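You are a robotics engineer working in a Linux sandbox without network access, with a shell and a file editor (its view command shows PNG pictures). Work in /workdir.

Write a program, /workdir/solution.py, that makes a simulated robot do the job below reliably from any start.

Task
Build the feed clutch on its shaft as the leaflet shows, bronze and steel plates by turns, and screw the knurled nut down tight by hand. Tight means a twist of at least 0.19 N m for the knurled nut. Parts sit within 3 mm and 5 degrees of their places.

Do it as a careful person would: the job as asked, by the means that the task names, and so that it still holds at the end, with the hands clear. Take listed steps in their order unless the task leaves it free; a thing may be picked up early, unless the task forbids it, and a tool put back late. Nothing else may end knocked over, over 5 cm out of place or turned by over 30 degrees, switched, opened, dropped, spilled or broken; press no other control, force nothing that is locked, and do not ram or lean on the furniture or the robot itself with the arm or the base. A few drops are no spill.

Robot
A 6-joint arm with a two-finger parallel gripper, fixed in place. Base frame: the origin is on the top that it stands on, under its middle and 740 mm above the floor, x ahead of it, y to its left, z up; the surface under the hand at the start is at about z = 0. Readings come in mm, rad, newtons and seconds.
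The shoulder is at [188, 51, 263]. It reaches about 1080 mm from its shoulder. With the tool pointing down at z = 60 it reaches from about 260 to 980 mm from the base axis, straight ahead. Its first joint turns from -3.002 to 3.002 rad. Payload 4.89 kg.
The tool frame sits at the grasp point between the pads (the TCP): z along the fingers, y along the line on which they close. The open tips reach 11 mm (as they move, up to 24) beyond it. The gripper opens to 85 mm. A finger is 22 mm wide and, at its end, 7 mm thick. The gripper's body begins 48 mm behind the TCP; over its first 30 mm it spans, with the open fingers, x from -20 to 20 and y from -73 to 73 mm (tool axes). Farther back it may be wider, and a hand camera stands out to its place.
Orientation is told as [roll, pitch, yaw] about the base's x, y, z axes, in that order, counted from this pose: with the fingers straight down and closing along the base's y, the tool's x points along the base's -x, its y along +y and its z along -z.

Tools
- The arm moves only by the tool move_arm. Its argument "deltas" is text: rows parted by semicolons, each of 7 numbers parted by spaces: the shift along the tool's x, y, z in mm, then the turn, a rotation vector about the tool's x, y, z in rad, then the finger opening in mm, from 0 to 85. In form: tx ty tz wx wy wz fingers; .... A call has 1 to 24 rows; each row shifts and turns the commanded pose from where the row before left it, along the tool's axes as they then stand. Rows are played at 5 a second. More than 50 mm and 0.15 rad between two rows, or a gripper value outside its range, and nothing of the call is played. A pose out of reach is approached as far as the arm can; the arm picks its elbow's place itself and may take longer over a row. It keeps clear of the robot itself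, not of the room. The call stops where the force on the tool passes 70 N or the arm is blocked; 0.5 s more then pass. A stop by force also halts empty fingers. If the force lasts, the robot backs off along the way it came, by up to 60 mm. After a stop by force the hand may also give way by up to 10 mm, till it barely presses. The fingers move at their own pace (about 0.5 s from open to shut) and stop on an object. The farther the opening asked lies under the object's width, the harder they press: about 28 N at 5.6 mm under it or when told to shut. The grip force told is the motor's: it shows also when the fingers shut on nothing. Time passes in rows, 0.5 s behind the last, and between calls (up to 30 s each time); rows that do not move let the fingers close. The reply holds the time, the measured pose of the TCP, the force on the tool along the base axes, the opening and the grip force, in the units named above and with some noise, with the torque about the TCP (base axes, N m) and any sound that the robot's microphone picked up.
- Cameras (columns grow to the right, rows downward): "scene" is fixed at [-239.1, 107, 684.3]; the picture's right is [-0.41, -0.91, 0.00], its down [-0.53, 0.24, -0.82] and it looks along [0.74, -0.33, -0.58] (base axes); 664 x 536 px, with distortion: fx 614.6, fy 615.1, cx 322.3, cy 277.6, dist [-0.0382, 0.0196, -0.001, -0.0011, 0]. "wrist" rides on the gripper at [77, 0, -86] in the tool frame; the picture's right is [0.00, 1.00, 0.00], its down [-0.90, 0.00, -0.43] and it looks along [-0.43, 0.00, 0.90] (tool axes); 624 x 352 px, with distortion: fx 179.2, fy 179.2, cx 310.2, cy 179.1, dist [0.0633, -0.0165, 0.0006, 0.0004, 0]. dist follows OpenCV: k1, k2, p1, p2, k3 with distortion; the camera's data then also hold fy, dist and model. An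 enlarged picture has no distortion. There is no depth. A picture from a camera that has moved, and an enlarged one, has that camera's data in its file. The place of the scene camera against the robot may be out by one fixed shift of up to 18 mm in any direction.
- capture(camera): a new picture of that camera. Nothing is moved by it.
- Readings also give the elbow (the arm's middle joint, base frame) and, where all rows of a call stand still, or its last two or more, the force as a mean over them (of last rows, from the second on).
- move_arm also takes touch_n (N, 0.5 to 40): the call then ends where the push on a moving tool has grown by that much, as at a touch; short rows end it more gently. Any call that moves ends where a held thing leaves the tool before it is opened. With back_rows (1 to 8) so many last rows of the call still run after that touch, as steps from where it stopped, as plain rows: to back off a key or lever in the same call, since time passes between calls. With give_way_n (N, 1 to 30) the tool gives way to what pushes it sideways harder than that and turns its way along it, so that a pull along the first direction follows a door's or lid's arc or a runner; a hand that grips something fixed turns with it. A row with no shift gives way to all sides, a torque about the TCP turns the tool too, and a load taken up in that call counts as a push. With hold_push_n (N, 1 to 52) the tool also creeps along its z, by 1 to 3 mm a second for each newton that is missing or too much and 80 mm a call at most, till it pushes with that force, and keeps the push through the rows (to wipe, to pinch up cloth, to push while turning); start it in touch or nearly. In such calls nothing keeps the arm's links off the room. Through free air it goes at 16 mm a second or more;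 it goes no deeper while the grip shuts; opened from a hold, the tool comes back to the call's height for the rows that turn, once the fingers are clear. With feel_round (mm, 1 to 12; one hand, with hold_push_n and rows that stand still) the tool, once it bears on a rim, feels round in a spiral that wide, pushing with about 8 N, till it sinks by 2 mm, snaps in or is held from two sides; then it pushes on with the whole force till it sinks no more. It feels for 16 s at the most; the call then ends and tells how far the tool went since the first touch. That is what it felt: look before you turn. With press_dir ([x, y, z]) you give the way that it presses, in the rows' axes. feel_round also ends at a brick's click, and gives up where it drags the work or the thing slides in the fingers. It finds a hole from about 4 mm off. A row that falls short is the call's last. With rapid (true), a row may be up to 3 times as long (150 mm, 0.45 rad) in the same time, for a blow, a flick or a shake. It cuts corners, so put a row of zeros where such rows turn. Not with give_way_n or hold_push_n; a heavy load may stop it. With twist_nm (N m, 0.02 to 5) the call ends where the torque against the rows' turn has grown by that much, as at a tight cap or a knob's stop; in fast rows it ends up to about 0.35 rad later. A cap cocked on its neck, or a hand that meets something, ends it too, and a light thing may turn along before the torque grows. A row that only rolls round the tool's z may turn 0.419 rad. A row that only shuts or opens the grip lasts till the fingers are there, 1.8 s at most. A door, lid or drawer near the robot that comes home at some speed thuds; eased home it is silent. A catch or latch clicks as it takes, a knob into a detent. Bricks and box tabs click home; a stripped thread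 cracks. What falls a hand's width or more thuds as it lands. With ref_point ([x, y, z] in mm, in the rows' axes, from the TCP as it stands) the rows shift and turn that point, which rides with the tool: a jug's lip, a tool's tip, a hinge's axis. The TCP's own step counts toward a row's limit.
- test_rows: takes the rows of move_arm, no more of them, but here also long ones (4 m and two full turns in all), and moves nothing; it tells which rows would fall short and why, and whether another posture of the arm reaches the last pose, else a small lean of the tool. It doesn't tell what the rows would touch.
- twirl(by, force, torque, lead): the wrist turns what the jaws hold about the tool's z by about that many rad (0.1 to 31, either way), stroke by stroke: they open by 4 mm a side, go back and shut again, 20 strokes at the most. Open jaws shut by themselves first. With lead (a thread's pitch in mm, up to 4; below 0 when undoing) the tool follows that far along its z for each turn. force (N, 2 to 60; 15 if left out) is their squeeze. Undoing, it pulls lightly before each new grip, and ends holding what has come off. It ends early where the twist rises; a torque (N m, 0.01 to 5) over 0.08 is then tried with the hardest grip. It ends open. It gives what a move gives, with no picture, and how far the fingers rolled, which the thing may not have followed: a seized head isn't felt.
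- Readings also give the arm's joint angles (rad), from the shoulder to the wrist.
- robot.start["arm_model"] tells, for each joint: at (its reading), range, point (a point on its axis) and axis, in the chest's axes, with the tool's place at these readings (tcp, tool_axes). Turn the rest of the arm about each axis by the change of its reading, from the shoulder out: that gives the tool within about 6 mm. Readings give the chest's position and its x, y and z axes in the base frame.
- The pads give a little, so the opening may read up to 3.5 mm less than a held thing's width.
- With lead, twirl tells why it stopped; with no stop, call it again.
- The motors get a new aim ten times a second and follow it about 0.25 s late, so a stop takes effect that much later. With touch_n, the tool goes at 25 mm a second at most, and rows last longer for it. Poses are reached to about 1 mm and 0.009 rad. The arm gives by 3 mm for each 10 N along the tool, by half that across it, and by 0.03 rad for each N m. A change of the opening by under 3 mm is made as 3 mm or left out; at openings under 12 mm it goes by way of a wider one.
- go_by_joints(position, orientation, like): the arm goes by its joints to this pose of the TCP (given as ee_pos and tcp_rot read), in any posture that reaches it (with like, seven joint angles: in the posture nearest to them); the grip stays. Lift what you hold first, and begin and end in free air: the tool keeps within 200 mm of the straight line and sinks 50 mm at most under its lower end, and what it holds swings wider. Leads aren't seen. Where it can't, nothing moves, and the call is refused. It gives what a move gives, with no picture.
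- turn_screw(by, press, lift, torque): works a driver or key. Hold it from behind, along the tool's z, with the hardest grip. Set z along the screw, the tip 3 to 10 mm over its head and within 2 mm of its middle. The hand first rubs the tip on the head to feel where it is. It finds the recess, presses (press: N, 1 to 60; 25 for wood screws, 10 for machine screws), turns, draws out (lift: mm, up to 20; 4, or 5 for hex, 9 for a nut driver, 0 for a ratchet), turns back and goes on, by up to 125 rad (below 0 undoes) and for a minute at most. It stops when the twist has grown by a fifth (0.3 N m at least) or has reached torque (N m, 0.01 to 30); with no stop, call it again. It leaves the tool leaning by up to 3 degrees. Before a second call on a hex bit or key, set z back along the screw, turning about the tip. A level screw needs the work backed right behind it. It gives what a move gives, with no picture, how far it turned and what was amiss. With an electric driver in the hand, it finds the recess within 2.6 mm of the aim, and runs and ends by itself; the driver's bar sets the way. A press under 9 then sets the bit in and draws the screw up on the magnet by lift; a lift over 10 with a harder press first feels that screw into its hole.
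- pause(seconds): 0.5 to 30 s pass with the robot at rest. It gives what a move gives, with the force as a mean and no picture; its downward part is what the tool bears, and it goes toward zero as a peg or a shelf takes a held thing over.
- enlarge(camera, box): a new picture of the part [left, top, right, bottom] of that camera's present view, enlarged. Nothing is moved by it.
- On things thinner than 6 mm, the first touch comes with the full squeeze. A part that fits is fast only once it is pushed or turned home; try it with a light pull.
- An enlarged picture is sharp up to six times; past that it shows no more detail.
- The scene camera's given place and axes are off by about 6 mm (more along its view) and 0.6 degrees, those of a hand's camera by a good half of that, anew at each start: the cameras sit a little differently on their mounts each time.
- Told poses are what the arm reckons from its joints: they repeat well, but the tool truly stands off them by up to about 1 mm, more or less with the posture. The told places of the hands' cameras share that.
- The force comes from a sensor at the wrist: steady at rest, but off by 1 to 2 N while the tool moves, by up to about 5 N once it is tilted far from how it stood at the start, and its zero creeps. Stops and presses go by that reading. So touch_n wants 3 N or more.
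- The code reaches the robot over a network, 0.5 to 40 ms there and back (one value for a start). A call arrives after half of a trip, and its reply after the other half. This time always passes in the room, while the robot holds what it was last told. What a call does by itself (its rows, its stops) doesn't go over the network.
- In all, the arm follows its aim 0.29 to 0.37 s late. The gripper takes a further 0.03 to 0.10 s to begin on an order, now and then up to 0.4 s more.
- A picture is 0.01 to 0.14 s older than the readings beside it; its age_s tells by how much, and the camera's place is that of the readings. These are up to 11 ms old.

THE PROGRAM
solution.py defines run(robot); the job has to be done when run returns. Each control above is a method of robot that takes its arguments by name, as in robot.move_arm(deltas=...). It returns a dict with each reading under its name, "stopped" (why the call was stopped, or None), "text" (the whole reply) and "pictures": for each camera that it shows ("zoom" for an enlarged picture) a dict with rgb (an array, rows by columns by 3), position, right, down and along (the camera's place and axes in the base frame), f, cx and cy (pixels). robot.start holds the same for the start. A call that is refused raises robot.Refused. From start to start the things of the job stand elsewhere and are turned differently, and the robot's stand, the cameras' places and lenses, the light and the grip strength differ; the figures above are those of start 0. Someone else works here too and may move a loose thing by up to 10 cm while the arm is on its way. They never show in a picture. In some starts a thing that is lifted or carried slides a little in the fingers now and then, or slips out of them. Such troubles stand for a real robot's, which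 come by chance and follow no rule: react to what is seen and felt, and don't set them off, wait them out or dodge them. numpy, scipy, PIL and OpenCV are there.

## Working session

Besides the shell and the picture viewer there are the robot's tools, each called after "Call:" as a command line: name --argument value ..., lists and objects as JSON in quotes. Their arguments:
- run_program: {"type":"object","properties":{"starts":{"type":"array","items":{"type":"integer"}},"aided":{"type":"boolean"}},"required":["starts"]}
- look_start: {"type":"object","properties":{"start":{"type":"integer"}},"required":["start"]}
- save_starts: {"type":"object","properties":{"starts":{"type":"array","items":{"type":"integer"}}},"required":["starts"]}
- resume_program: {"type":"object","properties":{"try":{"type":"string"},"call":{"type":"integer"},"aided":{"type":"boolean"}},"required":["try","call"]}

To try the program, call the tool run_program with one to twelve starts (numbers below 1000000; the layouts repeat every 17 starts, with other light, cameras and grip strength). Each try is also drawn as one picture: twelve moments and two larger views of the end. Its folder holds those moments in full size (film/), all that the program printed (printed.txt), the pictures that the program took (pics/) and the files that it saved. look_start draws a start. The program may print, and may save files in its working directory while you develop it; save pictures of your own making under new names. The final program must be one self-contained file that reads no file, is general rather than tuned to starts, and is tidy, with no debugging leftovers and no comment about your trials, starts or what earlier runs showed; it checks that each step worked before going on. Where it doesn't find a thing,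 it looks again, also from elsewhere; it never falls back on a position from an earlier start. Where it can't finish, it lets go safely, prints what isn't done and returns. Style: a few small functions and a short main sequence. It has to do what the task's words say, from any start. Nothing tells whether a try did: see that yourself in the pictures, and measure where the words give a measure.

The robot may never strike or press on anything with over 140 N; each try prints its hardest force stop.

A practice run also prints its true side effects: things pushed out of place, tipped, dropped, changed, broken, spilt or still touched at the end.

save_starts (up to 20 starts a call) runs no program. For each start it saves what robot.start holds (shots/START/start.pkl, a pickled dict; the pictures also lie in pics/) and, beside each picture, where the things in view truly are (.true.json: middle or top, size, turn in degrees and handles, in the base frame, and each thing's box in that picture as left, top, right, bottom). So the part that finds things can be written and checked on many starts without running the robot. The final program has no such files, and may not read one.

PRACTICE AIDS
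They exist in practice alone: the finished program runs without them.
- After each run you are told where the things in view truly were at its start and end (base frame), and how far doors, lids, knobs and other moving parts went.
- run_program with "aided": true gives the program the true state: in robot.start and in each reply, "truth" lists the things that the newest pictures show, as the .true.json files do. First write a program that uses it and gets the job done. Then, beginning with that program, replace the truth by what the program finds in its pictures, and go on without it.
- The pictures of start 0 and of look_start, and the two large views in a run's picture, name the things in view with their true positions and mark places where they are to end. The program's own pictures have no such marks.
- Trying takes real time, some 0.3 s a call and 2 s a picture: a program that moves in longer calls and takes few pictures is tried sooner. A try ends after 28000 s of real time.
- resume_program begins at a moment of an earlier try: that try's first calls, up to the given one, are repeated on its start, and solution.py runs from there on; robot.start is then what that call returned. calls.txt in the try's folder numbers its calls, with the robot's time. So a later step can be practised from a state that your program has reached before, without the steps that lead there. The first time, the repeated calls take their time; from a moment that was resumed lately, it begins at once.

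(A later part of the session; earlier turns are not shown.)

```bash
cd /workdir && cat src/c_*.py src/d_*.py
```

```text
# -------------------------------------------------------------------- vision

CAMERA = pose((77, 0, -86), (0, -25.5 * DEG, 0)) @ spin(np.pi / 2)
SIGHT_STEPS = np.r_[0.9:8:0.9, 8:60:2.0, 60:130:5.0]


class View:
    """An undistorted picture. `blockers` tell which points lie in things that may hide others."""

    def __init__(self, picture, mount_error=np.eye(4), blockers=()):
        axes = np.stack([picture["right"], picture["down"], picture["along"]], 1)
        self.told = pose(picture["position"], Rotation.from_matrix(axes).as_rotvec())
        self.camera = self.told @ mount_error
        self.focal, self.centre = picture["f"], np.array([picture["cx"], picture["cy"]])
        self.rgb = np.float32(picture["rgb"])
        self.size = np.array(self.rgb.shape[1::-1])
        self.blockers = list(blockers)
        smooth = np.log(cv2.GaussianBlur(self.rgb, (0, 0), 1.1) + 16)
        self.slopes = [cv2.Sobel(smooth, -1, *order, scale=1 / 8) for order in ((1, 0), (0, 1))]
        self.faint = max(0.02, 4 * np.median(norm(self.slopes[0], axis=2)))
        for slope in self.slopes:
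            slope[:4] = slope[-4:] = slope[:, :4] = slope[:, -4:] = 0
        self.directional = None

    def project(self, points, camera=None):
        local = carry(inv(self.camera if camera is None else camera), points)
        return self.centre + self.focal * local[..., :2] / np.maximum(local[..., 2:], 10)

    def pixels_per_mm(self, point):
        return self.focal / max(carry(inv(self.camera), point)[2], 50)

    @staticmethod
    def sample(image, pixels):
        return cv2.remap(image, np.float32(pixels), None, cv2.INTER_LINEAR)

    def shows(self, points, *blockers):
        """Which of the points have nothing in front of them."""
        rays = points[:, None] + SIGHT_STEPS[:, None] * unit(self.camera[:3, 3] - points)[:, None]
        return ~np.any([blocker(rays).any(1) for blocker in (*self.blockers, *blockers)], 0)

    def shade_of(self, shape, frame):
        """The middling shade of the picture where the shape shows."""
        points = carry(frame, shape.body)
        shown = self.shows(points)
        return np.median(shades(self.sample(self.rgb, self.project(points[shown | ~shown.any()])[None])[0]), 0)

    def outline(self, shape, frame):
        """The shape's visible edge points, their pixels and their normals in the picture."""
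        points, along = shape.edges(carry(inv(frame), self.camera[:3, 3]))
        pixels = self.project(carry(frame, points))
        step = self.project(carry(frame, points + along)) - pixels
        keep = self.shows(carry(frame, points), lambda rays: shape.contains(carry(inv(frame), rays)))
        keep &= norm(step, axis=1) > 0.25 * self.pixels_per_mm(frame[:3, 3])
        return points[keep], pixels[keep], unit(step[keep]) @ [[0, -1], [1, 0]]

    def contrast(self, slope_x, slope_y, normal_x, normal_y):
        across = norm(slope_x * normal_x + slope_y * normal_y, axis=-1)
        return np.maximum(across - norm(slope_x * normal_y - slope_y * normal_x, axis=-1), 0)

    def match(self, shape, frame, reach):
        """For each edge point the nearest clear edge within `reach` mm: point, pixel, normal, weight."""
        points, pixels, normals = self.outline(shape, frame)
        if len(points) < 10:
            return points, pixels, normals, np.zeros(len(points))
        span = max(2.0, reach * self.pixels_per_mm(frame[:3, 3]))
        offsets = np.linspace(-span, span, 2 * int(2 * span) + 1)
        line = pixels[:, None] + offsets[:, None] * normals[:, None]
        power = self.contrast(*(self.sample(s, line) for s in self.slopes), *normals.T[:, :, None, None])
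        before, middle, after = power[:, :-2], power[:, 1:-1], power[:, 2:]
        weight = (middle > before) * (middle >= after) * middle ** 2 / (middle ** 2 + self.faint ** 2)
        best = np.arange(len(points)), (weight * np.sqrt(middle) * np.exp(-(offsets[1:-1] / span) ** 2)).argmax(1)
        vertex = (after - before)[best] / np.maximum(2 * (2 * middle - before - after)[best], 1e-9)
        shift = offsets[1:-1][best[1]] + np.clip(vertex, -1, 1) * (offsets[1] - offsets[0])
        return points, pixels + shift[:, None] * normals, normals, weight[best]

    def slide(self, shape, frame, reach):
        """Shifts the shape across the picture to where its edges fit best: (score, frame)."""
        if self.directional is None:
            powers = [self.contrast(*self.slopes, *np.float32(heading(i * np.pi / 8)[:2])) for i in range(8)]
            powers = [cv2.dilate(p ** 2 / (p ** 2 + np.float32(self.faint) ** 2), np.ones((3, 3))) for p in powers]
            self.directional = np.stack([cv2.GaussianBlur(p, (0, 0), 1.6) for p in powers])
        _, pixels, normals = self.outline(shape, frame)
        if len(pixels) < 20:
            return 0.0, frame
        every = len(pixels) // 130 + 1
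        bins = np.int32(np.round(np.arctan2(normals[::every, 1], normals[::every, 0]) * 8 / np.pi)) % 8
        scale = self.pixels_per_mm(frame[:3, 3])
        steps = np.arange(-int(reach * scale / 3), int(reach * scale / 3) + 1) * 3
        columns, rows = (np.clip(np.int32(np.round(pixels[::every, i]))[:, None] + steps, 0, self.size[i] - 1)
                         for i in (0, 1))
        scores = self.directional[bins[:, None, None], rows[:, :, None], columns[:, None, :]].mean(0)
        row, column = np.unravel_index(scores.argmax(), scores.shape)
        target = self.project(frame[:3, 3]) + (steps[column], steps[row])
        ray = self.camera[:3, :3] @ np.r_[(target - self.centre) / self.focal, 1]
        moved = frame.copy()
        moved[:3, 3] = self.camera[:3, 3] + ray * (frame[2, 3] - self.camera[2, 3]) / ray[2]
        return scores.max(), moved

    def misfit(self, matches, frame, camera=None):
        """Distances in pixels between the projected edge points and the edges matched to them."""
        points, pixels, normals, _ = matches
        return ((self.project(carry(frame, points), camera) - pixels) * normals).sum(1)


def refine(shape, frame, views, slack, reaches=(2.0, 1.2, 0.7, 0.5)):
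    """Fits the shape's pose to the edges in the views: (share of edges that fit, frame).

    `slack` holds how far each of the three shifts and turns is expected to be off.
    """
    start, change, slack = frame, np.zeros(6), np.asarray(slack, float)
    probes = np.diag([0.01] * 3 + [0.0005] * 3)
    for reach in reaches:
        matches = [view.match(shape, frame, reach) for view in views]
        weight = np.concatenate([m[3] for m in matches])
        if len(weight) < 20:
            return 0.0, start
        scales = [view.pixels_per_mm(frame[:3, 3]) for view in views]

        def misses(trial):
            return np.concatenate([v.misfit(m, nudged(start, trial)) / s for v, m, s in zip(views, matches, scales)])

        miss = misses(change)
        slope = np.stack([(misses(change + probe) - miss) / probe.sum() for probe in probes], 1)
        step = np.zeros(6)
        for _ in range(6):
            trust = weight / (1 + ((miss + slope @ step) / (0.35 * reach)) ** 2) ** 2 / reach ** 2
            step = -np.linalg.solve(slope.T * trust @ slope + np.diag(slack ** -2),
                                    slope.T * trust @ miss + change / slack ** 2)
        change = change + step
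        frame = nudged(start, change)
    return float(np.mean(weight * np.exp(-((miss + slope @ step) / 0.5) ** 2))), frame


def search(shape, guesses, views, reach, slack, keep=4):
    """The best fit that can be reached from any of the guessed poses."""
    slid = sorted((views[0].slide(shape, guess, reach) for guess in guesses), key=lambda fit: -fit[0])
    return max((refine(shape, frame, views, slack) for _, frame in slid[:keep]), key=lambda fit: fit[0])


def fit_part(kind, guesses, views, reach, slack, keep=4):
    """Fits a part to the views from guessed poses, trying all its turns: (score, frame)."""
    score, frame = search(kind.shape, guesses, views, reach, slack, keep)
    if kind.folds and score > 0.2:
        turns = np.arange(0, 2 * np.pi / kind.folds, 10 * DEG)
        score, frame = search(kind.shape, [frame @ spin(turn) for turn in turns], views, 3, slack, keep=3)
    return score, frame
# ------------------------------------------------------ the arm and its room

AXIS = np.array([60.0, 0.0, 0.0])
MAST = np.array([-55.0, -165.0, 0.0])
SHOULDER_Z, UPPER_ARM, FOREARM = 263.0, 425.0, 392.0
WRIST_ASIDE, WRIST_LINK, TOOL_LENGTH = 134.0, 100.0, 242.0
TOOL_DOWN = pose(turn=(0, np.pi, 0))


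def tip_reach(opening):
    """How far the fingertips stand beyond the TCP."""
    return np.interp(opening, (0, 20, 35, 50, 60, 70, 85), (23.9, 24.2, 23.1, 20.9, 18.9, 16.4, 11.1))


def hand_balls(opening):
    """Balls (x, y, z, radius in the tool frame) that fill out fingers, gripper, camera and flange."""
    pad, tip = opening / 2, tip_reach(opening)
    half = [(x, pad + 3.5, tip - 3.5, 3.5) for x in (-8, 0, 8)]
    half += [(x, pad + 6, tip - back, 6) for x in (-5.5, 5.5) for back in (12, 22, 32)]
    half += [(x, pad + out, tip - 50, 12) for x in (-7, 7) for out in (8, 21)]
    half += [(0, 0.6 * pad + 34, -62, 17), (0, 48, -84, 18), (0, 20, -70, 21), (0, 22, -110, 18),
             (-47, 12, -90, 16), (-47, 12, -108, 16), (82, 9, -92, 19)]
    middle = [(x, 0, -59, 11) for x in (-9, 0, 9)] + [(-21, 0, -110, 18), (21, 0, -110, 18), (52, 0, -110, 10)]
    middle += [(0, 0, z, 45) for z in (-140, -175, -210, -245, -265)]
    return np.vstack([half, np.multiply(half, (1, -1, 1, 1)), middle])


def in_fingers(tool, opening):
    """A test for points that lie in the fingers or in the gripper's body."""
    def test(points):
        x, y, z = np.moveaxis(np.abs(carry(inv(tool), points) - (0, 0, tip_reach(opening) - 200)), -1, 0)
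        fingers = (y > opening / 2 - 1) & (y < opening / 2 + 16) & (x < 12.5) & (z < 201)
        return fingers | (y < 75) & (x < 21) & (z < 162) & ((y > opening / 2 - 8) | (z < 135))
    return test


def bearing_of(place):
    return np.arctan2(place[1] - AXIS[1], place[0] - AXIS[0])


def wrist_axes(places, z_axes):
    """For tool places and directions: the wrist's middle, and the arm's forward, side and wrist-link axes."""
    wrist = places - TOOL_LENGTH * z_axes
    x, y, _ = (wrist - AXIS).T
    bearing = np.arctan2(y, x) - np.arcsin(np.minimum(WRIST_ASIDE / np.hypot(x, y), 1))
    forward = np.stack([np.cos(bearing), np.sin(bearing), 0 * bearing], 1)
    side = np.cross(UP, forward)
    return wrist, forward, side, unit(np.cross(z_axes, side))


def roll_of(tools):
    """The angle of the last joint at these tool poses."""
    link = wrist_axes(tools[:, :3, 3], tools[:, :3, 2])[3]
    x_axes = tools[:, :3, 0]
    return np.arctan2((x_axes * np.cross(link, tools[:, :3, 2])).sum(1), -(x_axes * link).sum(1))


def tools_at(places, z_axes, rolls):
    link = wrist_axes(places, z_axes)[3]
    x_axes = np.sin(rolls)[:, None] * np.cross(link, z_axes) - np.cos(rolls)[:, None] * link
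    tools = np.tile(np.eye(4), (len(places), 1, 1))
    tools[:, :3] = np.stack([x_axes, np.cross(z_axes, x_axes), z_axes, places], 2)
    return tools


def posture(tools):
    """For tool poses: how far within reach each is, and balls that fill out wrist and forearm."""
    wrist, forward, side, link = wrist_axes(tools[:, :3, 3], tools[:, :3, 2])
    knee = wrist - WRIST_LINK * link
    out, up = ((knee - AXIS) * forward).sum(1), knee[:, 2] - SHOULDER_Z
    span = np.hypot(out, up)
    bend = np.clip((span ** 2 + UPPER_ARM ** 2 - FOREARM ** 2) / (2 * span * UPPER_ARM), -1, 1)
    lift = np.arctan2(up, out) + np.arccos(bend)
    elbow = AXIS + SHOULDER_Z * UP + UPPER_ARM * (np.cos(lift)[:, None] * forward + np.sin(lift)[:, None] * UP)
    end = knee - WRIST_ASIDE * side
    centres = [wrist - d * link for d in (50, 100, 125)] + [knee - d * side for d in (50, 90, 134, 160)]
    centres += [end + share * (elbow - end) for share in (0.12, 0.25, 0.4, 0.55, 0.7, 0.85, 1)]
    centres = np.stack(centres, 1)
    spare = np.minimum.reduce([UPPER_ARM + FOREARM - 4 - span, span - 155, out - 110,
                               apart(centres, MAST).min(1) - 92, 200 * (3.0 - np.abs(roll_of(tools))),
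                               200 * (0.85 - np.abs((side * tools[:, :3, 2]).sum(1)))])
    return spare, np.concatenate([centres, np.full(centres.shape[:2] + (1,), 46.0)], 2)


@dataclass
class Block:
    """An obstacle: a box about its frame's origin, its upright corners rounded by `rounding`."""
    frame: np.ndarray
    half: tuple
    rounding: float = 0.0
    margin: float = 0.0

    def distance(self, points, level=False):
        """How far the points lie outside it, or with `level` outside its ground plan."""
        def outside(a, b):
            return np.hypot(np.maximum(a, 0), np.maximum(b, 0)) + np.minimum(np.maximum(a, b), 0)

        x, y, z = np.moveaxis(np.abs(carry(inv(self.frame), points)) - self.half, -1, 0)
        beside = outside(x, y) - self.rounding
        return (beside if level else outside(beside, z)) - self.margin

    def contains(self, points):
        return self.distance(points) < -self.margin


def post(frame, radius, height, margin=0.0):
    return Block(frame @ pose((0, 0, height / 2)), (0, 0, height / 2), radius, margin)


TABLE = Block(pose((0, 0, -500)), (3000, 3000, 500))
ROBOT_FOOT = [Block(pose((-50, -50, 85)), (200, 162, 16), margin=4), post(pose(AXIS), 80, 330)]


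def clearance(tools, balls, blocks):
    """For each tool pose the least gap between the blocks and the arm with these balls on its tool."""
    spare, arm = posture(tools)
    centres = np.einsum("nij,kj->nki", tools[:, :3, :3], balls[:, :3]) + tools[:, None, :3, 3]
    centres = np.concatenate([centres, arm[..., :3]], 1)
    radii = np.r_[balls[:, 3], arm[0, :, 3]]
    gaps = np.min([(block.distance(centres) - radii).min(1) for block in blocks], 0)
    return np.where(spare < 0, spare - 100, gaps)


def straight(start, goal, step=45.0):
    """Poses along a straight line, the goal included."""
    change = offset(goal, start)
    count = int(max(norm(change[:3]) / step, norm(change[3:]) / 0.14)) + 1
    return [nudged(start, change * (i + 1) / count) for i in range(count)]


def swing(start, goal):
    """Poses along a curve round the robot that keeps the last joint within its range."""
    ends = np.stack([start, goal])
    x, y, z = (ends[:, :3, 3] - AXIS).T
    states = np.c_[np.hypot(x, y), np.arctan2(y, x), z, roll_of(ends), ends[:, :3, 2]]
    for count in range(1, 200):
        radius, bearing, z, roll, *z_axes = np.linspace(*states, count + 1).T
        places = AXIS + np.stack([radius * np.cos(bearing), radius * np.sin(bearing), z], 1)
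        tools = tools_at(places, unit(np.stack(z_axes, 1)), roll)
        steps = inv(tools[:-1]) @ tools[1:]
        turns = Rotation.from_matrix(steps[:, :3, :3]).magnitude()
        if norm(steps[:, :3, 3], axis=1).max() < 47 and turns.max() < 0.142:
            return list(tools[1:])
    raise Setback("there is no smooth way between two poses")


def looking_down(place, yaw):
    return pose(place, (0, 0, yaw)) @ TOOL_DOWN


def overhead(tool, height, least_radius=0):
    """The pose above this one, drawn in or out till it is in reach."""
    radius = max(apart(tool[:3, 3], AXIS), least_radius)
    radii = np.maximum(radius + np.array(sorted(range(-300, 200, 15), key=abs)), 180)
    places = AXIS + radii[:, None] * heading(bearing_of(tool[:3, 3])) + max(height, tool[2, 3]) * UP
    tools = tools_at(places, np.tile(tool[:3, 2], (len(places), 1)), np.repeat(roll_of(tool[None]), len(places)))
    return tools[np.argmax(posture(tools)[0] > 3)]


class Arm:
    """Moves the tool by poses. `held` is the part in the fingers, with its pose in the tool frame."""

    def __init__(self, robot):
        self.robot, self.lens = robot, robot.start["pictures"]["wrist"]
        self.opening, self.held = 85.0, None
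        self.mount_error = np.eye(4)
        self.note(robot.start)
        self.aim = self.tool

    def note(self, reply):
        self.tool = pose(reply["ee_pos"], Rotation.from_euler("xyz", reply["tcp_rot"]).as_rotvec()) @ TOOL_DOWN
        self.gap, self.stopped = reply["finger_gap"], reply.get("stopped") or ""

    def carried(self):
        """The held part with its pose in the base frame."""
        return Part(self.held.kind, self.tool @ self.held.frame)

    def play(self, tools, **options):
        """Goes through the poses; tells whether it got to the end without a stop."""
        for first in range(0, len(tools), 24):
            rows = []
            for tool in tools[first:first + 24]:
                step, self.aim = inv(self.aim) @ tool, tool
                rows.append(" ".join(f"{v:.5f}" for v in (*step[:3, 3], *turn_of(step), self.opening)))
            self.note(self.robot.move_arm(deltas="; ".join(rows), **options))
            short = self.stopped or norm((self.tool - self.aim)[:3, 3]) > 6
            self.aim = nudged(self.aim, offset(self.tool, self.aim) * (1 if short else 0.3))
            if self.held and self.gap < 3:
                name, self.held = self.held.kind.name, None
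                raise Setback(f"the {name} slipped out of the fingers")
            if short:
                return False
        return True

    def line(self, goal, step=45.0, **options):
        return self.play(straight(self.aim, goal, step), **options)

    def settle(self, goal):
        """Goes to a goal in free air and takes out what is left of the arm's error there."""
        for _ in range(4):
            self.line(goal)
            if apart(self.tool[:3, 3], goal[:3, 3]) < 0.5 and abs((self.tool - goal)[2, 3]) < 1:
                break
            self.aim = nudged(self.aim, 0.5 * offset(self.tool, self.aim))

    def press(self, force, centre, turn=0.0):
        """Presses down lightly, and meanwhile turns about an upright axis as long as that goes easily."""
        angles = np.linspace(0, turn, int(abs(turn) / 0.035) + 4)[1:]
        options = dict(twist_nm=0.12) if turn else {}
        self.play([pose(centre, angle * UP) @ pose(-centre) @ self.aim for angle in angles],
                  hold_push_n=force, press_dir=(-self.aim[2, :3]).tolist(), **options)
        self.aim = self.tool

    def grip(self, opening):
        self.opening = float(np.clip(opening, 0, 85))
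        self.play([self.aim])

    def let_go(self, spare):
        self.held = None
        self.grip(self.gap + spare)

    def balls(self):
        """Balls that fill out the hand and what it holds, in the tool frame."""
        if self.held is None:
            return np.vstack([hand_balls(self.gap), hand_balls(self.opening)])
        rims = carry(self.held.frame, self.held.kind.shape.rims[::12])
        return np.vstack([hand_balls(self.gap), np.c_[rims, np.ones(len(rims))]])

    def route(self, goal, blocks):
        """Poses that lead to the goal with room to spare, or None."""
        balls = self.balls()
        ends = clearance(np.stack([self.aim, goal]), balls, blocks)
        for radius, height in product((0, 420), (0, 120, 190, 260, 340, 420)):
            corners = [self.aim, overhead(self.aim, height, radius), overhead(goal, height, radius), goal]
            legs = [swing(a, b) for a, b in zip(corners, corners[1:]) if not np.allclose(a, b, atol=0.01)]
            tools = [tool for leg in legs for tool in leg + leg[-1:]][:-1] or [goal]
            fine = np.array([t for a, b in zip([self.aim] + tools, tools) for t in straight(a, b, 16)])
            away = [norm(fine[:, :3, 3] - end[:3, 3], axis=1) for end in (self.aim, goal)]
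            wanted = np.minimum.reduce([np.full(len(fine), 22.0)] + [e - 2 + 0.1 * a for e, a in zip(ends, away)])
            if (clearance(fine, balls, blocks) > wanted).all():
                return tools
        return None

    def travel(self, goal, blocks):
        """Goes to the goal round the blocks."""
        tools = self.route(goal, blocks)
        if tools is None:
            raise Setback("there is no free way to the next pose")
        if not self.play(tools):
            raise Setback(f"the arm did not get to its next pose ({self.stopped or 'out of reach'})")

    def picture(self, box, blockers=()):
        zoom = self.robot.enlarge(camera="wrist", box=[int(round(v)) for v in box])["pictures"]["zoom"]
        return View(zoom, self.mount_error, [in_fingers(self.tool, self.gap), *blockers])

    def panorama(self):
        """Two pictures that span the camera's view ahead of the fingers."""
        rows, columns = self.lens["rgb"].shape[:2]
        return [self.picture((left * columns, 0, (left + 0.58) * columns, 0.58 * rows)) for left in (0, 0.42)]

    def close_up(self, point, radius, blockers=()):
        """An enlarged picture of the ball with this radius about the point."""
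        size, focal = np.array(self.lens["rgb"].shape[1::-1]), self.lens["f"]
        x, y, z = carry(inv(self.tool @ CAMERA), point)
        half = np.clip(focal * radius * norm((x, y, z)) / z ** 2 / size[1], 1 / 12, 1 / 2) * size
        middle = np.clip((self.lens["cx"] + focal * x / z, self.lens["cy"] + focal * y / z), half, size - half)
        return self.picture(np.r_[middle - half, middle + half], blockers)
```

```bash
cd /workdir && cat src/e_*.py src/f_*.py src/g_*.py
```

```text
# ------------------------------------------------------ the bench from above

WOOD_TINT = np.array([0.21, 0.35])
BLUE_TINT = np.array([-0.61, -0.46])


def bench_grey(colours):
    """The shade of the grey bench among those of a picture."""
    grey = np.abs(colours[..., 1] + colours[..., 2]) < 0.22
    if grey.sum() < 100:
        return np.median(colours.reshape(-1, 3), 0)
    return np.r_[np.percentile(colours[grey, 0], 30), np.median(colours[grey, 1:], 0)]


class Plan:
    """A square grid on a level plane, on which pictures are seen as from straight above."""

    def __init__(self, centre, half, cell, z):
        steps = np.arange(-half, half + cell, cell)
        x, y = np.meshgrid(centre[0] + steps, centre[1] + steps)
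        self.points, self.cell = np.stack([x, y, np.full(x.shape, z)], -1), cell

    def covered(self, view):
        pixels = view.project(self.points)
        return ((pixels > 1) & (pixels < view.size - 2)).all(-1)

    def paint(self, view, hidden=np.False_):
        """The view's shades with the grey bench as zero, and where it has any."""
        pixels, seen = view.project(self.points), self.covered(view) & ~hidden
        colours = shades(view.sample(cv2.GaussianBlur(view.rgb, (0, 0), 0.7), pixels))
        return (colours - bench_grey(colours[seen | ~seen.any()])) * seen[..., None], seen

    def blend(self, views, feature):
        """A feature of the shades, averaged over the views with more weight on the nearer ones."""
        total, weights = 0, 1e-12
        for view in views:
            colours, seen = self.paint(view)
            weight = seen * (500 / norm(self.points - view.camera[:3, 3], axis=-1)) ** 4
            total, weights = total + weight * feature(colours), weights + weight
        return np.float32(total / weights)

    def kernel_axes(self, half, angle=0.0):
        steps = np.arange(-int(half / self.cell), int(half / self.cell) + 1) * self.cell
        return np.moveaxis(rotated(np.stack(np.meshgrid(steps, steps), -1), -angle), -1, 0)

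    @staticmethod
    def stands_out(values, inside, around):
        return cv2.filter2D(values, -1, np.float32(inside / inside.sum() - around / around.sum()))

    def peaks(self, scores, least, apart):
        """The cells with the best scores, best first and some way apart."""
        scores, cells = scores.copy(), []
        while scores.max() > least and len(cells) < 20:
            cells.append(np.unravel_index(scores.argmax(), scores.shape))
            scores[norm(self.points - self.points[cells[-1]], axis=-1) < apart] = least
        return cells

    def oblongs(self, values, length, width, least, within=np.inf, open_back=False):
        """Frames of oblongs in which the values exceed those round them, and their scores."""
        angles = np.arange(0, 360 if open_back else 180, 3) * DEG
        scores = []
        for angle in angles:
            x, y = self.kernel_axes(np.hypot(length, width) / 2 + 35, angle)
            beyond = np.maximum(np.abs(x) - length / 2, np.abs(y) - width / 2)
            around = (beyond > 0) & (beyond < 25) & ((y < 0) | (not open_back))
            scores.append(self.stands_out(values, beyond <= 0, around))
        best, turn = np.max(scores, 0), angles[np.argmax(scores, 0)]
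        best[apart(self.points, self.points.mean((0, 1))) > within] = least
        return [(best[cell], pose((*self.points[cell][:2], 0), (0, 0, turn[cell])))
                for cell in self.peaks(best, least, max(length, width))]


def woody(colours):
    return likeness(colours, WOOD_TINT * 1.15, 0.25)


def stand_guesses(views):
    """Poses of blue plates, those amid wood and away from white paper first."""
    plan = Plan(AXIS, 1100, 6, 12)
    wood = cv2.GaussianBlur(plan.blend(views, woody), (0, 0), 200 / plan.cell)
    paper = cv2.blur(plan.blend(views, lambda colours: colours[..., 0] > 0.4), (25, 25))
    blue = plan.blend(views, lambda colours: likeness(colours, BLUE_TINT, 0.4))
    return [frame for _, frame in plan.oblongs(blue * np.sqrt(wood / wood.max()) * (1 - paper), 120, 84, 0.1)]


def sightings(view, plan, kinds, hidden):
    """Patches that have the colour and size of a kind of part: (strength, kind, place)."""
    colours, seen = plan.paint(view, hidden)
    ground = cv2.medianBlur(np.uint8(np.clip(colours * 100 + 128, 0, 255)), int(60 / plan.cell) * 2 + 1) / 100 - 1.28
    odd = np.clip(norm((colours - ground) * (1, 2, 2), axis=-1) / 0.3 - 0.3, 0, 1) * seen
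    light = np.float32(colours[..., 0])
    mottled = np.clip(np.abs(light - cv2.GaussianBlur(light, (0, 0), 4 / plan.cell)) / 0.08 - 0.3, 0, 1)
    mottled *= cv2.erode(np.uint8(seen & (np.abs(colours[..., 1] + colours[..., 2]) < 0.3)), np.ones((3, 3)))
    radii = np.hypot(*plan.kernel_axes(45))
    whole = cv2.erode(np.uint8(plan.covered(view)), np.uint8(radii < 25))
    found = []
    for kind in kinds:
        values = np.float32(mottled if kind is SPLINED_HUB else odd * kind.suits(colours))
        beyond = radii - kind.shape.radius
        scores = plan.stands_out(values, beyond < 0, (beyond > 3) & (beyond < 12)) * whole
        found += [(scores[cell], kind, plan.points[cell]) for cell in plan.peaks(scores, kind.plain, 45)]
    return found


class Bench:
    """What is known of the things on the bench."""

    PEDESTAL = 24.0

    def __init__(self):
        self.stand, self.grey = None, None
        self.boards, self.leaflet, self.pegs = [], [], []
        self.loose, self.stack = [], []
        self.disturbed = False   # parts may have fallen and lie any way up
        self.unchecked = False   # the next part may be on the shaft already
        self.tight = False

    def missing(self):
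        """The parts that are neither on the shaft nor known to lie anywhere."""
        return Counter(ORDER[len(self.stack):]) - Counter(part.kind for part in self.loose)

    def next_part(self):
        """Of the loose parts of the kind that is due, the one that lies flattest and nearest."""
        parts = [part for part in self.loose if part.kind is ORDER[len(self.stack)]]
        return min(parts, key=lambda part: apart(part.middle, self.stand[:3, 3]) + 900 * tilt_of(part.frame), default=None)

    def seat(self, count=None):
        """Where the next part belongs, or the one that follows so many."""
        return raised(self.stand, SHAFT_SEAT + sum(part.kind.rise for part in self.stack[:count]))

    def floors(self):
        plates = [Block(raised(board, 7), (134, 124, 7), 6) for board in self.boards]
        return plates + ([] if self.stand is None else [Block(raised(self.stand, 6), (54, 36, 6), 6)])

    def fixtures(self):
        return [*ROBOT_FOOT, *self.leaflet, *self.pegs]

    def shaft(self):
        if self.stand is None:
            return []
        bolts = [post(self.stand @ pose((x, y, 0)), 7, 19) for x, y in product((-48, 48), (-30, 30))]
        return [post(self.stand, 22, 27), post(self.stand, 8, SHAFT_TOP), *bolts]

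    def built(self):
        """The parts on the shaft. The hub's flange lies within the drum, so only its splines count."""
        return [post(part.frame, 15, HUB.height) if part.kind is SPLINED_HUB else part.block(0) for part in self.stack]

    def obstacles(self, but=None, floors=True):
        parts = [part.block() for part in self.loose if part is not but] + self.built()
        return self.fixtures() + self.shaft() + parts + ([TABLE, *self.floors()] if floors else [])

    def under_fingers(self, kind):
        """What the fingertips may only just clear. The lugs of bronze plates are held outside the drum."""
        return [TABLE, *self.floors(), *([] if kind is BRONZE_PLATE else self.built())]

    def hiding(self, place, but=None):
        """Tests for points in the things that stand near a place."""
        near = [part.hides for part in self.loose + self.stack if part is not but and apart(part.middle, place) < 110]
        return near + [lambda points: STAND.contains(carry(inv(self.stand), points))]

    def add(self, part):
        """Notes a loose part, and the peg that it sits on."""
        self.loose.append(part)
        known = any(apart(peg.frame[:3, 3], part.middle) < 15 for peg in self.pegs)
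        if abs(part.frame[2, 3] - self.PEDESTAL) < 1 and not known:
            self.pegs.append(post(at_height(part.frame, 0), part.kind.shape.radius - 3, 30))

    def supports(self, kind, place, doubt):
        """The heights on which a part may rest at a place that is known to within `doubt`."""
        gaps = [(floor.distance(place, level=True), 2 * floor.half[2]) for floor in self.floors()]
        heights = [top for gap, top in gaps if gap < doubt] + [0.0] * all(gap > -doubt for gap, _ in gaps)
        return heights + [self.PEDESTAL] * (kind.shape.height < 6 and BOARD.height in heights)

    def rested(self, kind, frame, eye, highest=False):
        """The pose shifted along the line of sight till the part rests on the nearest or the highest support."""
        if kind.reversible and tilt_of(frame) > np.pi / 2:
            frame = frame @ pose(kind.shape.height * UP, (np.pi, 0, 0))
        if tilt_of(frame) < 8 * DEG:
            frame, lowest = upright(frame), frame[:3, 3]
        else:
            frame = frame @ spin(0 if kind.folds else np.arctan2(frame[2, 1], frame[2, 0]))
            lowest, highest = min(carry(frame, kind.shape.rims), key=lambda point: point[2]), False
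        drops = np.array(self.supports(kind, lowest, 4)) - lowest[2]
        sight = frame[:3, 3] - eye
        return pose(sight / sight[2] * (max(drops) if highest else min(drops, key=abs))) @ frame

    def postures(self, kind, place):
        """Poses in which a part may lie about a place: the flat ones and the leaning ones."""
        shape = kind.shape
        turns = np.arange(0, 2 * np.pi / kind.folds, 12 * DEG)[:8] if kind.folds else [0]
        heights = self.supports(kind, place, 20)
        flat, leaning = [pose((*place[:2], z), (0, 0, turn)) for z in heights for turn in turns], []
        on_edge = any(abs(floor.distance(place, level=True)) < shape.radius + 15 for floor in self.floors())
        tilts = (22, 45) if on_edge and shape.height > 6 else ()
        if self.disturbed:
            tilts = (15, 40) if shape.height < 6 else (20, 45, 70, 90) if kind.reversible else (20, 45, 90, 110, 180)
        for tilt, way, turn in product(tilts, range(0, 360, 30), turns[:3:2]):
            frame = pose(place, heading(way * DEG) * tilt * DEG) @ pose(-UP * shape.height / 2, (0, 0, turn))
            leaning.append(raised(frame, min(heights) - carry(frame, shape.rims)[:, 2].min()))
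        return flat, leaning

    def looks_right(self, kind, frame, view):
        return kind.suits(view.shade_of(kind.shape, frame) - self.grey, shadow=0.3) > 0.25

    def locate(self, kind, place, view):
        """Fits a part of this kind to one view near a place: (score, part)."""
        flat, leaning = self.postures(kind, place)
        score, frame = fit_part(kind, flat, [view], 20, (9, 9, 9, 1e-4, 1e-4, 0.3))
        if leaning:
            other, tilted = fit_part(kind, leaning, [view], 20, (9, 9, 3, 0.2, 0.2, 0.3), keep=5)
            if other > score + 0.04 and 8 * DEG < tilt_of(tilted) < (np.pi if self.disturbed else 62 * DEG):
                score, frame = other, tilted
        score *= self.looks_right(kind, frame, view)
        return score, Part(kind, self.rested(kind, frame, view.camera[:3, 3], highest=True))

    def out_of_sight(self, points, eye):
        """Which points on the bench lie in or behind fixed things, or far from the job."""
        rays = points[..., None, :] + np.linspace(0, 0.7, 30)[:, None] * (eye - points)[..., None, :]
        blocks = (*ROBOT_FOOT, *self.leaflet, post(self.stand, 22 if self.stack else 0, self.seat()[2, 3] + 30))
        hidden = np.min([block.distance(rays).min(-1) for block in blocks], 0) < 10
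        near_job = np.min([floor.distance(points, level=True) for floor in self.floors()], 0) < 230
        return hidden | ~near_job


def leaflet_blocks(edge):
    """The two leaves of the standing leaflet, from the frame of its lower front edge."""
    front = edge @ pose(turn=(60 * DEG, 0, 0)) @ pose((0, 158, -4))
    back = edge @ pose((0, 220, 0), (104 * DEG, 0, 0)) @ pose((0, 140, 0))
    return [Block(front, (211, 158, 4), margin=2), Block(back, (211, 140, 4), margin=10)]


# ------------------------------------------------------------ looking about

def visit(arm, bench, place, yaw):
    """Brings the open hand, pointing down, as near to the place as there is room for."""
    shifts = sorted(product(range(-300, 301, 30), range(-300, 301, 30), (0, 70)), key=norm)
    for near in np.array_split(shifts, range(20, len(shifts), 100)):
        tools = np.stack([looking_down(place + shift, yaw) for shift in near])
        free = (clearance(tools, hand_balls(85), bench.obstacles()) > 25) & (posture(tools)[0] > 8)
        if free.any():
            arm.opening = 85.0
            return arm.travel(tools[free.argmax()], bench.obstacles())
    raise Setback("a place to look from is out of reach")


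def find_stand(arm, bench):
    """Finds the blue plate with the shaft, going round the robot if the first pictures do not show it."""
    views = [View(picture) for picture in arm.robot.start["pictures"].values()]
    for bearing in (0, -50, 50, -100, 100, -150, 150):
        for guess in stand_guesses(views)[:2]:
            place = guess[:3, 3]
            if not 250 < apart(place, AXIS) < 900:
                continue
            visit(arm, bench, place + 400 * UP, bearing_of(place))
            view = arm.close_up(place + 50 * UP, 130)
            turned = [guess @ spin(turn) for turn in np.arange(0, np.pi, 8 * DEG)]
            score, frame = search(STAND, turned, [view], 50, (20, 20, 3, 0.01, 0.01, 0.2))
            if score > 0.3:
                return upright(frame)
        visit(arm, bench, AXIS + 520 * heading(bearing * DEG) + 420 * UP, bearing * DEG)
        views = arm.panorama()
    raise Setback("the shaft is nowhere to be seen")


def calibrate(views, stand):
    """Fits the camera's seat on the hand and the stand's pose together: (mount error, stand)."""
    def unpack(values):
        return pose(values[:3], values[3:6]), pose((*values[6:8], 0), (0, 0, values[8]))

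    def misses(values):
        error, frame = unpack(values)
        parts = [np.arctan(v.misfit(m, frame, v.told @ error)) * np.sqrt(m[3]) for v, m in zip(views, matches)]
        return np.concatenate([*parts, values[:3] / 3, values[3:6] / 0.007])

    frames = [search(STAND, [stand], [view], 14, (9, 9, 9, 0.02, 0.02, 0.1))[1] for view in views]
    values = np.r_[np.zeros(6), stand[:2, 3], yaw_of(stand)]
    for reach in (1.0, 1.0, 0.7):
        matches = [view.match(STAND, frame, reach) for view, frame in zip(views, frames)]
        values = least_squares(misses, values, x_scale=[1, 1, 1, 0.01, 0.01, 0.01, 1, 1, 0.01]).x
        error, stand = unpack(values)
        frames = [stand] * len(views)
        for view in views:
            view.camera = view.told @ error
    return error, stand


def find_furniture(bench, views):
    """Finds the two parts boards and the leaflet."""
    centre = bench.stand[:3, 3]
    plan = Plan(centre, 640, 4, BOARD.height)
    boards = plan.oblongs(plan.blend(views, woody), 280, 260, 0.4)[:2]
    bench.boards = [refine(BOARD, board, views, (6, 6, 0.1, 0.001, 0.001, 0.05), (6, 4, 2))[1] for _, board in boards]
    plan = Plan(centre, 520, 4, 0)
    paper = plan.blend(views, lambda colours: np.clip(colours[..., 0] / 0.5, 0, 1))
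    sheets = plan.oblongs(paper, 420, 60, 0.45, within=340, open_back=True)
    trace('furniture', None, boards=[(round(float(a), 2), b[:2, 3]) for a, b in boards], sheets=[(round(float(a), 2), b[:2, 3], round(yaw_of(b) / DEG)) for a, b in sheets])
    if len(boards) < 2 or not sheets:
        raise Setback("the parts boards or the leaflet are not to be seen")
    bench.leaflet = leaflet_blocks(sheets[0][1] @ pose((0, -30, 0)))


def study_stand(arm, bench):
    """Looks at the stand from all sides and two heights, and learns the bench and the camera from that."""
    stand = find_stand(arm, bench)
    place, rolls = stand[:3, 3] * (1, 1, 0), np.array([-135, -45, 45, 135]) * DEG
    close, wide = [], []
    for yaw, aside in zip(bearing_of(place) + rolls, (-80, -80, 80, 80)):
        visit(arm, bench, place + 340 * UP + aside * heading(bearing_of(place) + np.pi / 2), yaw)
        close.append(arm.close_up(place + 50 * UP, 100))
        wide += arm.panorama()
    arm.mount_error, bench.stand = calibrate(close, stand)
    for view in wide:
        view.camera = view.told @ arm.mount_error
        trace('wide', view)
    bench.grey = np.percentile([bench_grey(shades(view.rgb[::4, ::4])) for view in wide], 35, axis=0)
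    find_furniture(bench, wide)
    place = bench.stand[:3, 3]
    for yaw in bearing_of(place) + rolls[::-1]:
        visit(arm, bench, place + 170 * UP, yaw)
        close += [arm.close_up(place + 12 * UP, 75), arm.close_up(place + 110 * UP, 30)]
    arm.mount_error, bench.stand = calibrate(close, bench.stand)
    for view in close:
        trace('cal', view, stand=bench.stand)


def lookouts(bench):
    """Places and headings from which the bench is searched, first along the row of boards, then beside it."""
    first, second = (board[:3, 3] for board in bench.boards)
    row = unit((second - first) * (1, 1, 0))
    row *= np.sign(row @ (first + second - 2 * AXIS)) or 1
    for aside, turn in ((0, 0), (130, 0.6), (-130, -0.6)):
        for along in (-450, -150, 150, 450)[::-1 if aside > 0 else 1]:
            place = (first + second) / 2 + along * row + aside * np.cross(UP, row)
            yield np.r_[place[:2], 330], np.arctan2(row[1], row[0]) + turn


def identify(arm, bench):
    """Adds the parts that show from where the tool is to those known on the bench."""
    seen = []
    for view in arm.panorama():
        plan = Plan(view.camera[:3, 3], 400, 2.5, 22)
        hidden = bench.out_of_sight(plan.points[::3, ::3], view.camera[:3, 3]).repeat(3, 0).repeat(3, 1)
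        seen += sightings(view, plan, set(bench.missing()), hidden[:len(plan.points), :len(plan.points)])
    seen.sort(key=lambda sighting: -sighting[0])
    while seen:
        place = seen[0][2]
        here = {kind: at for _, kind, at in seen[::-1] if apart(at, place) < 25}
        seen = [sighting for sighting in seen if apart(sighting[2], place) >= 25]
        known = any(apart(part.middle, place) < part.kind.shape.radius + 14 for part in bench.loose)
        if known or here.keys().isdisjoint(bench.missing()):
            continue
        view = arm.close_up(place, 55, bench.hiding(place))
        fits = [bench.locate(kind, at, view) for kind, at in here.items()]
        trace('fit', view, here=here, fits=fits)
        score, part = max(fits, key=lambda fit: fit[0])
        if score > 0.3:
            bench.add(part)


def survey(arm, bench):
    """Finds the parts that are not yet on the shaft."""
    bench.loose = []
    for place, yaw in lookouts(bench):
        visit(arm, bench, place, yaw)
        identify(arm, bench)
        if not bench.missing():
            break
    trace('survey', None, missing=[k.name for k in bench.missing().elements()])
    if bench.next_part() is None:
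        raise Setback(f"the {ORDER[len(bench.stack)].name} is nowhere to be seen")
```

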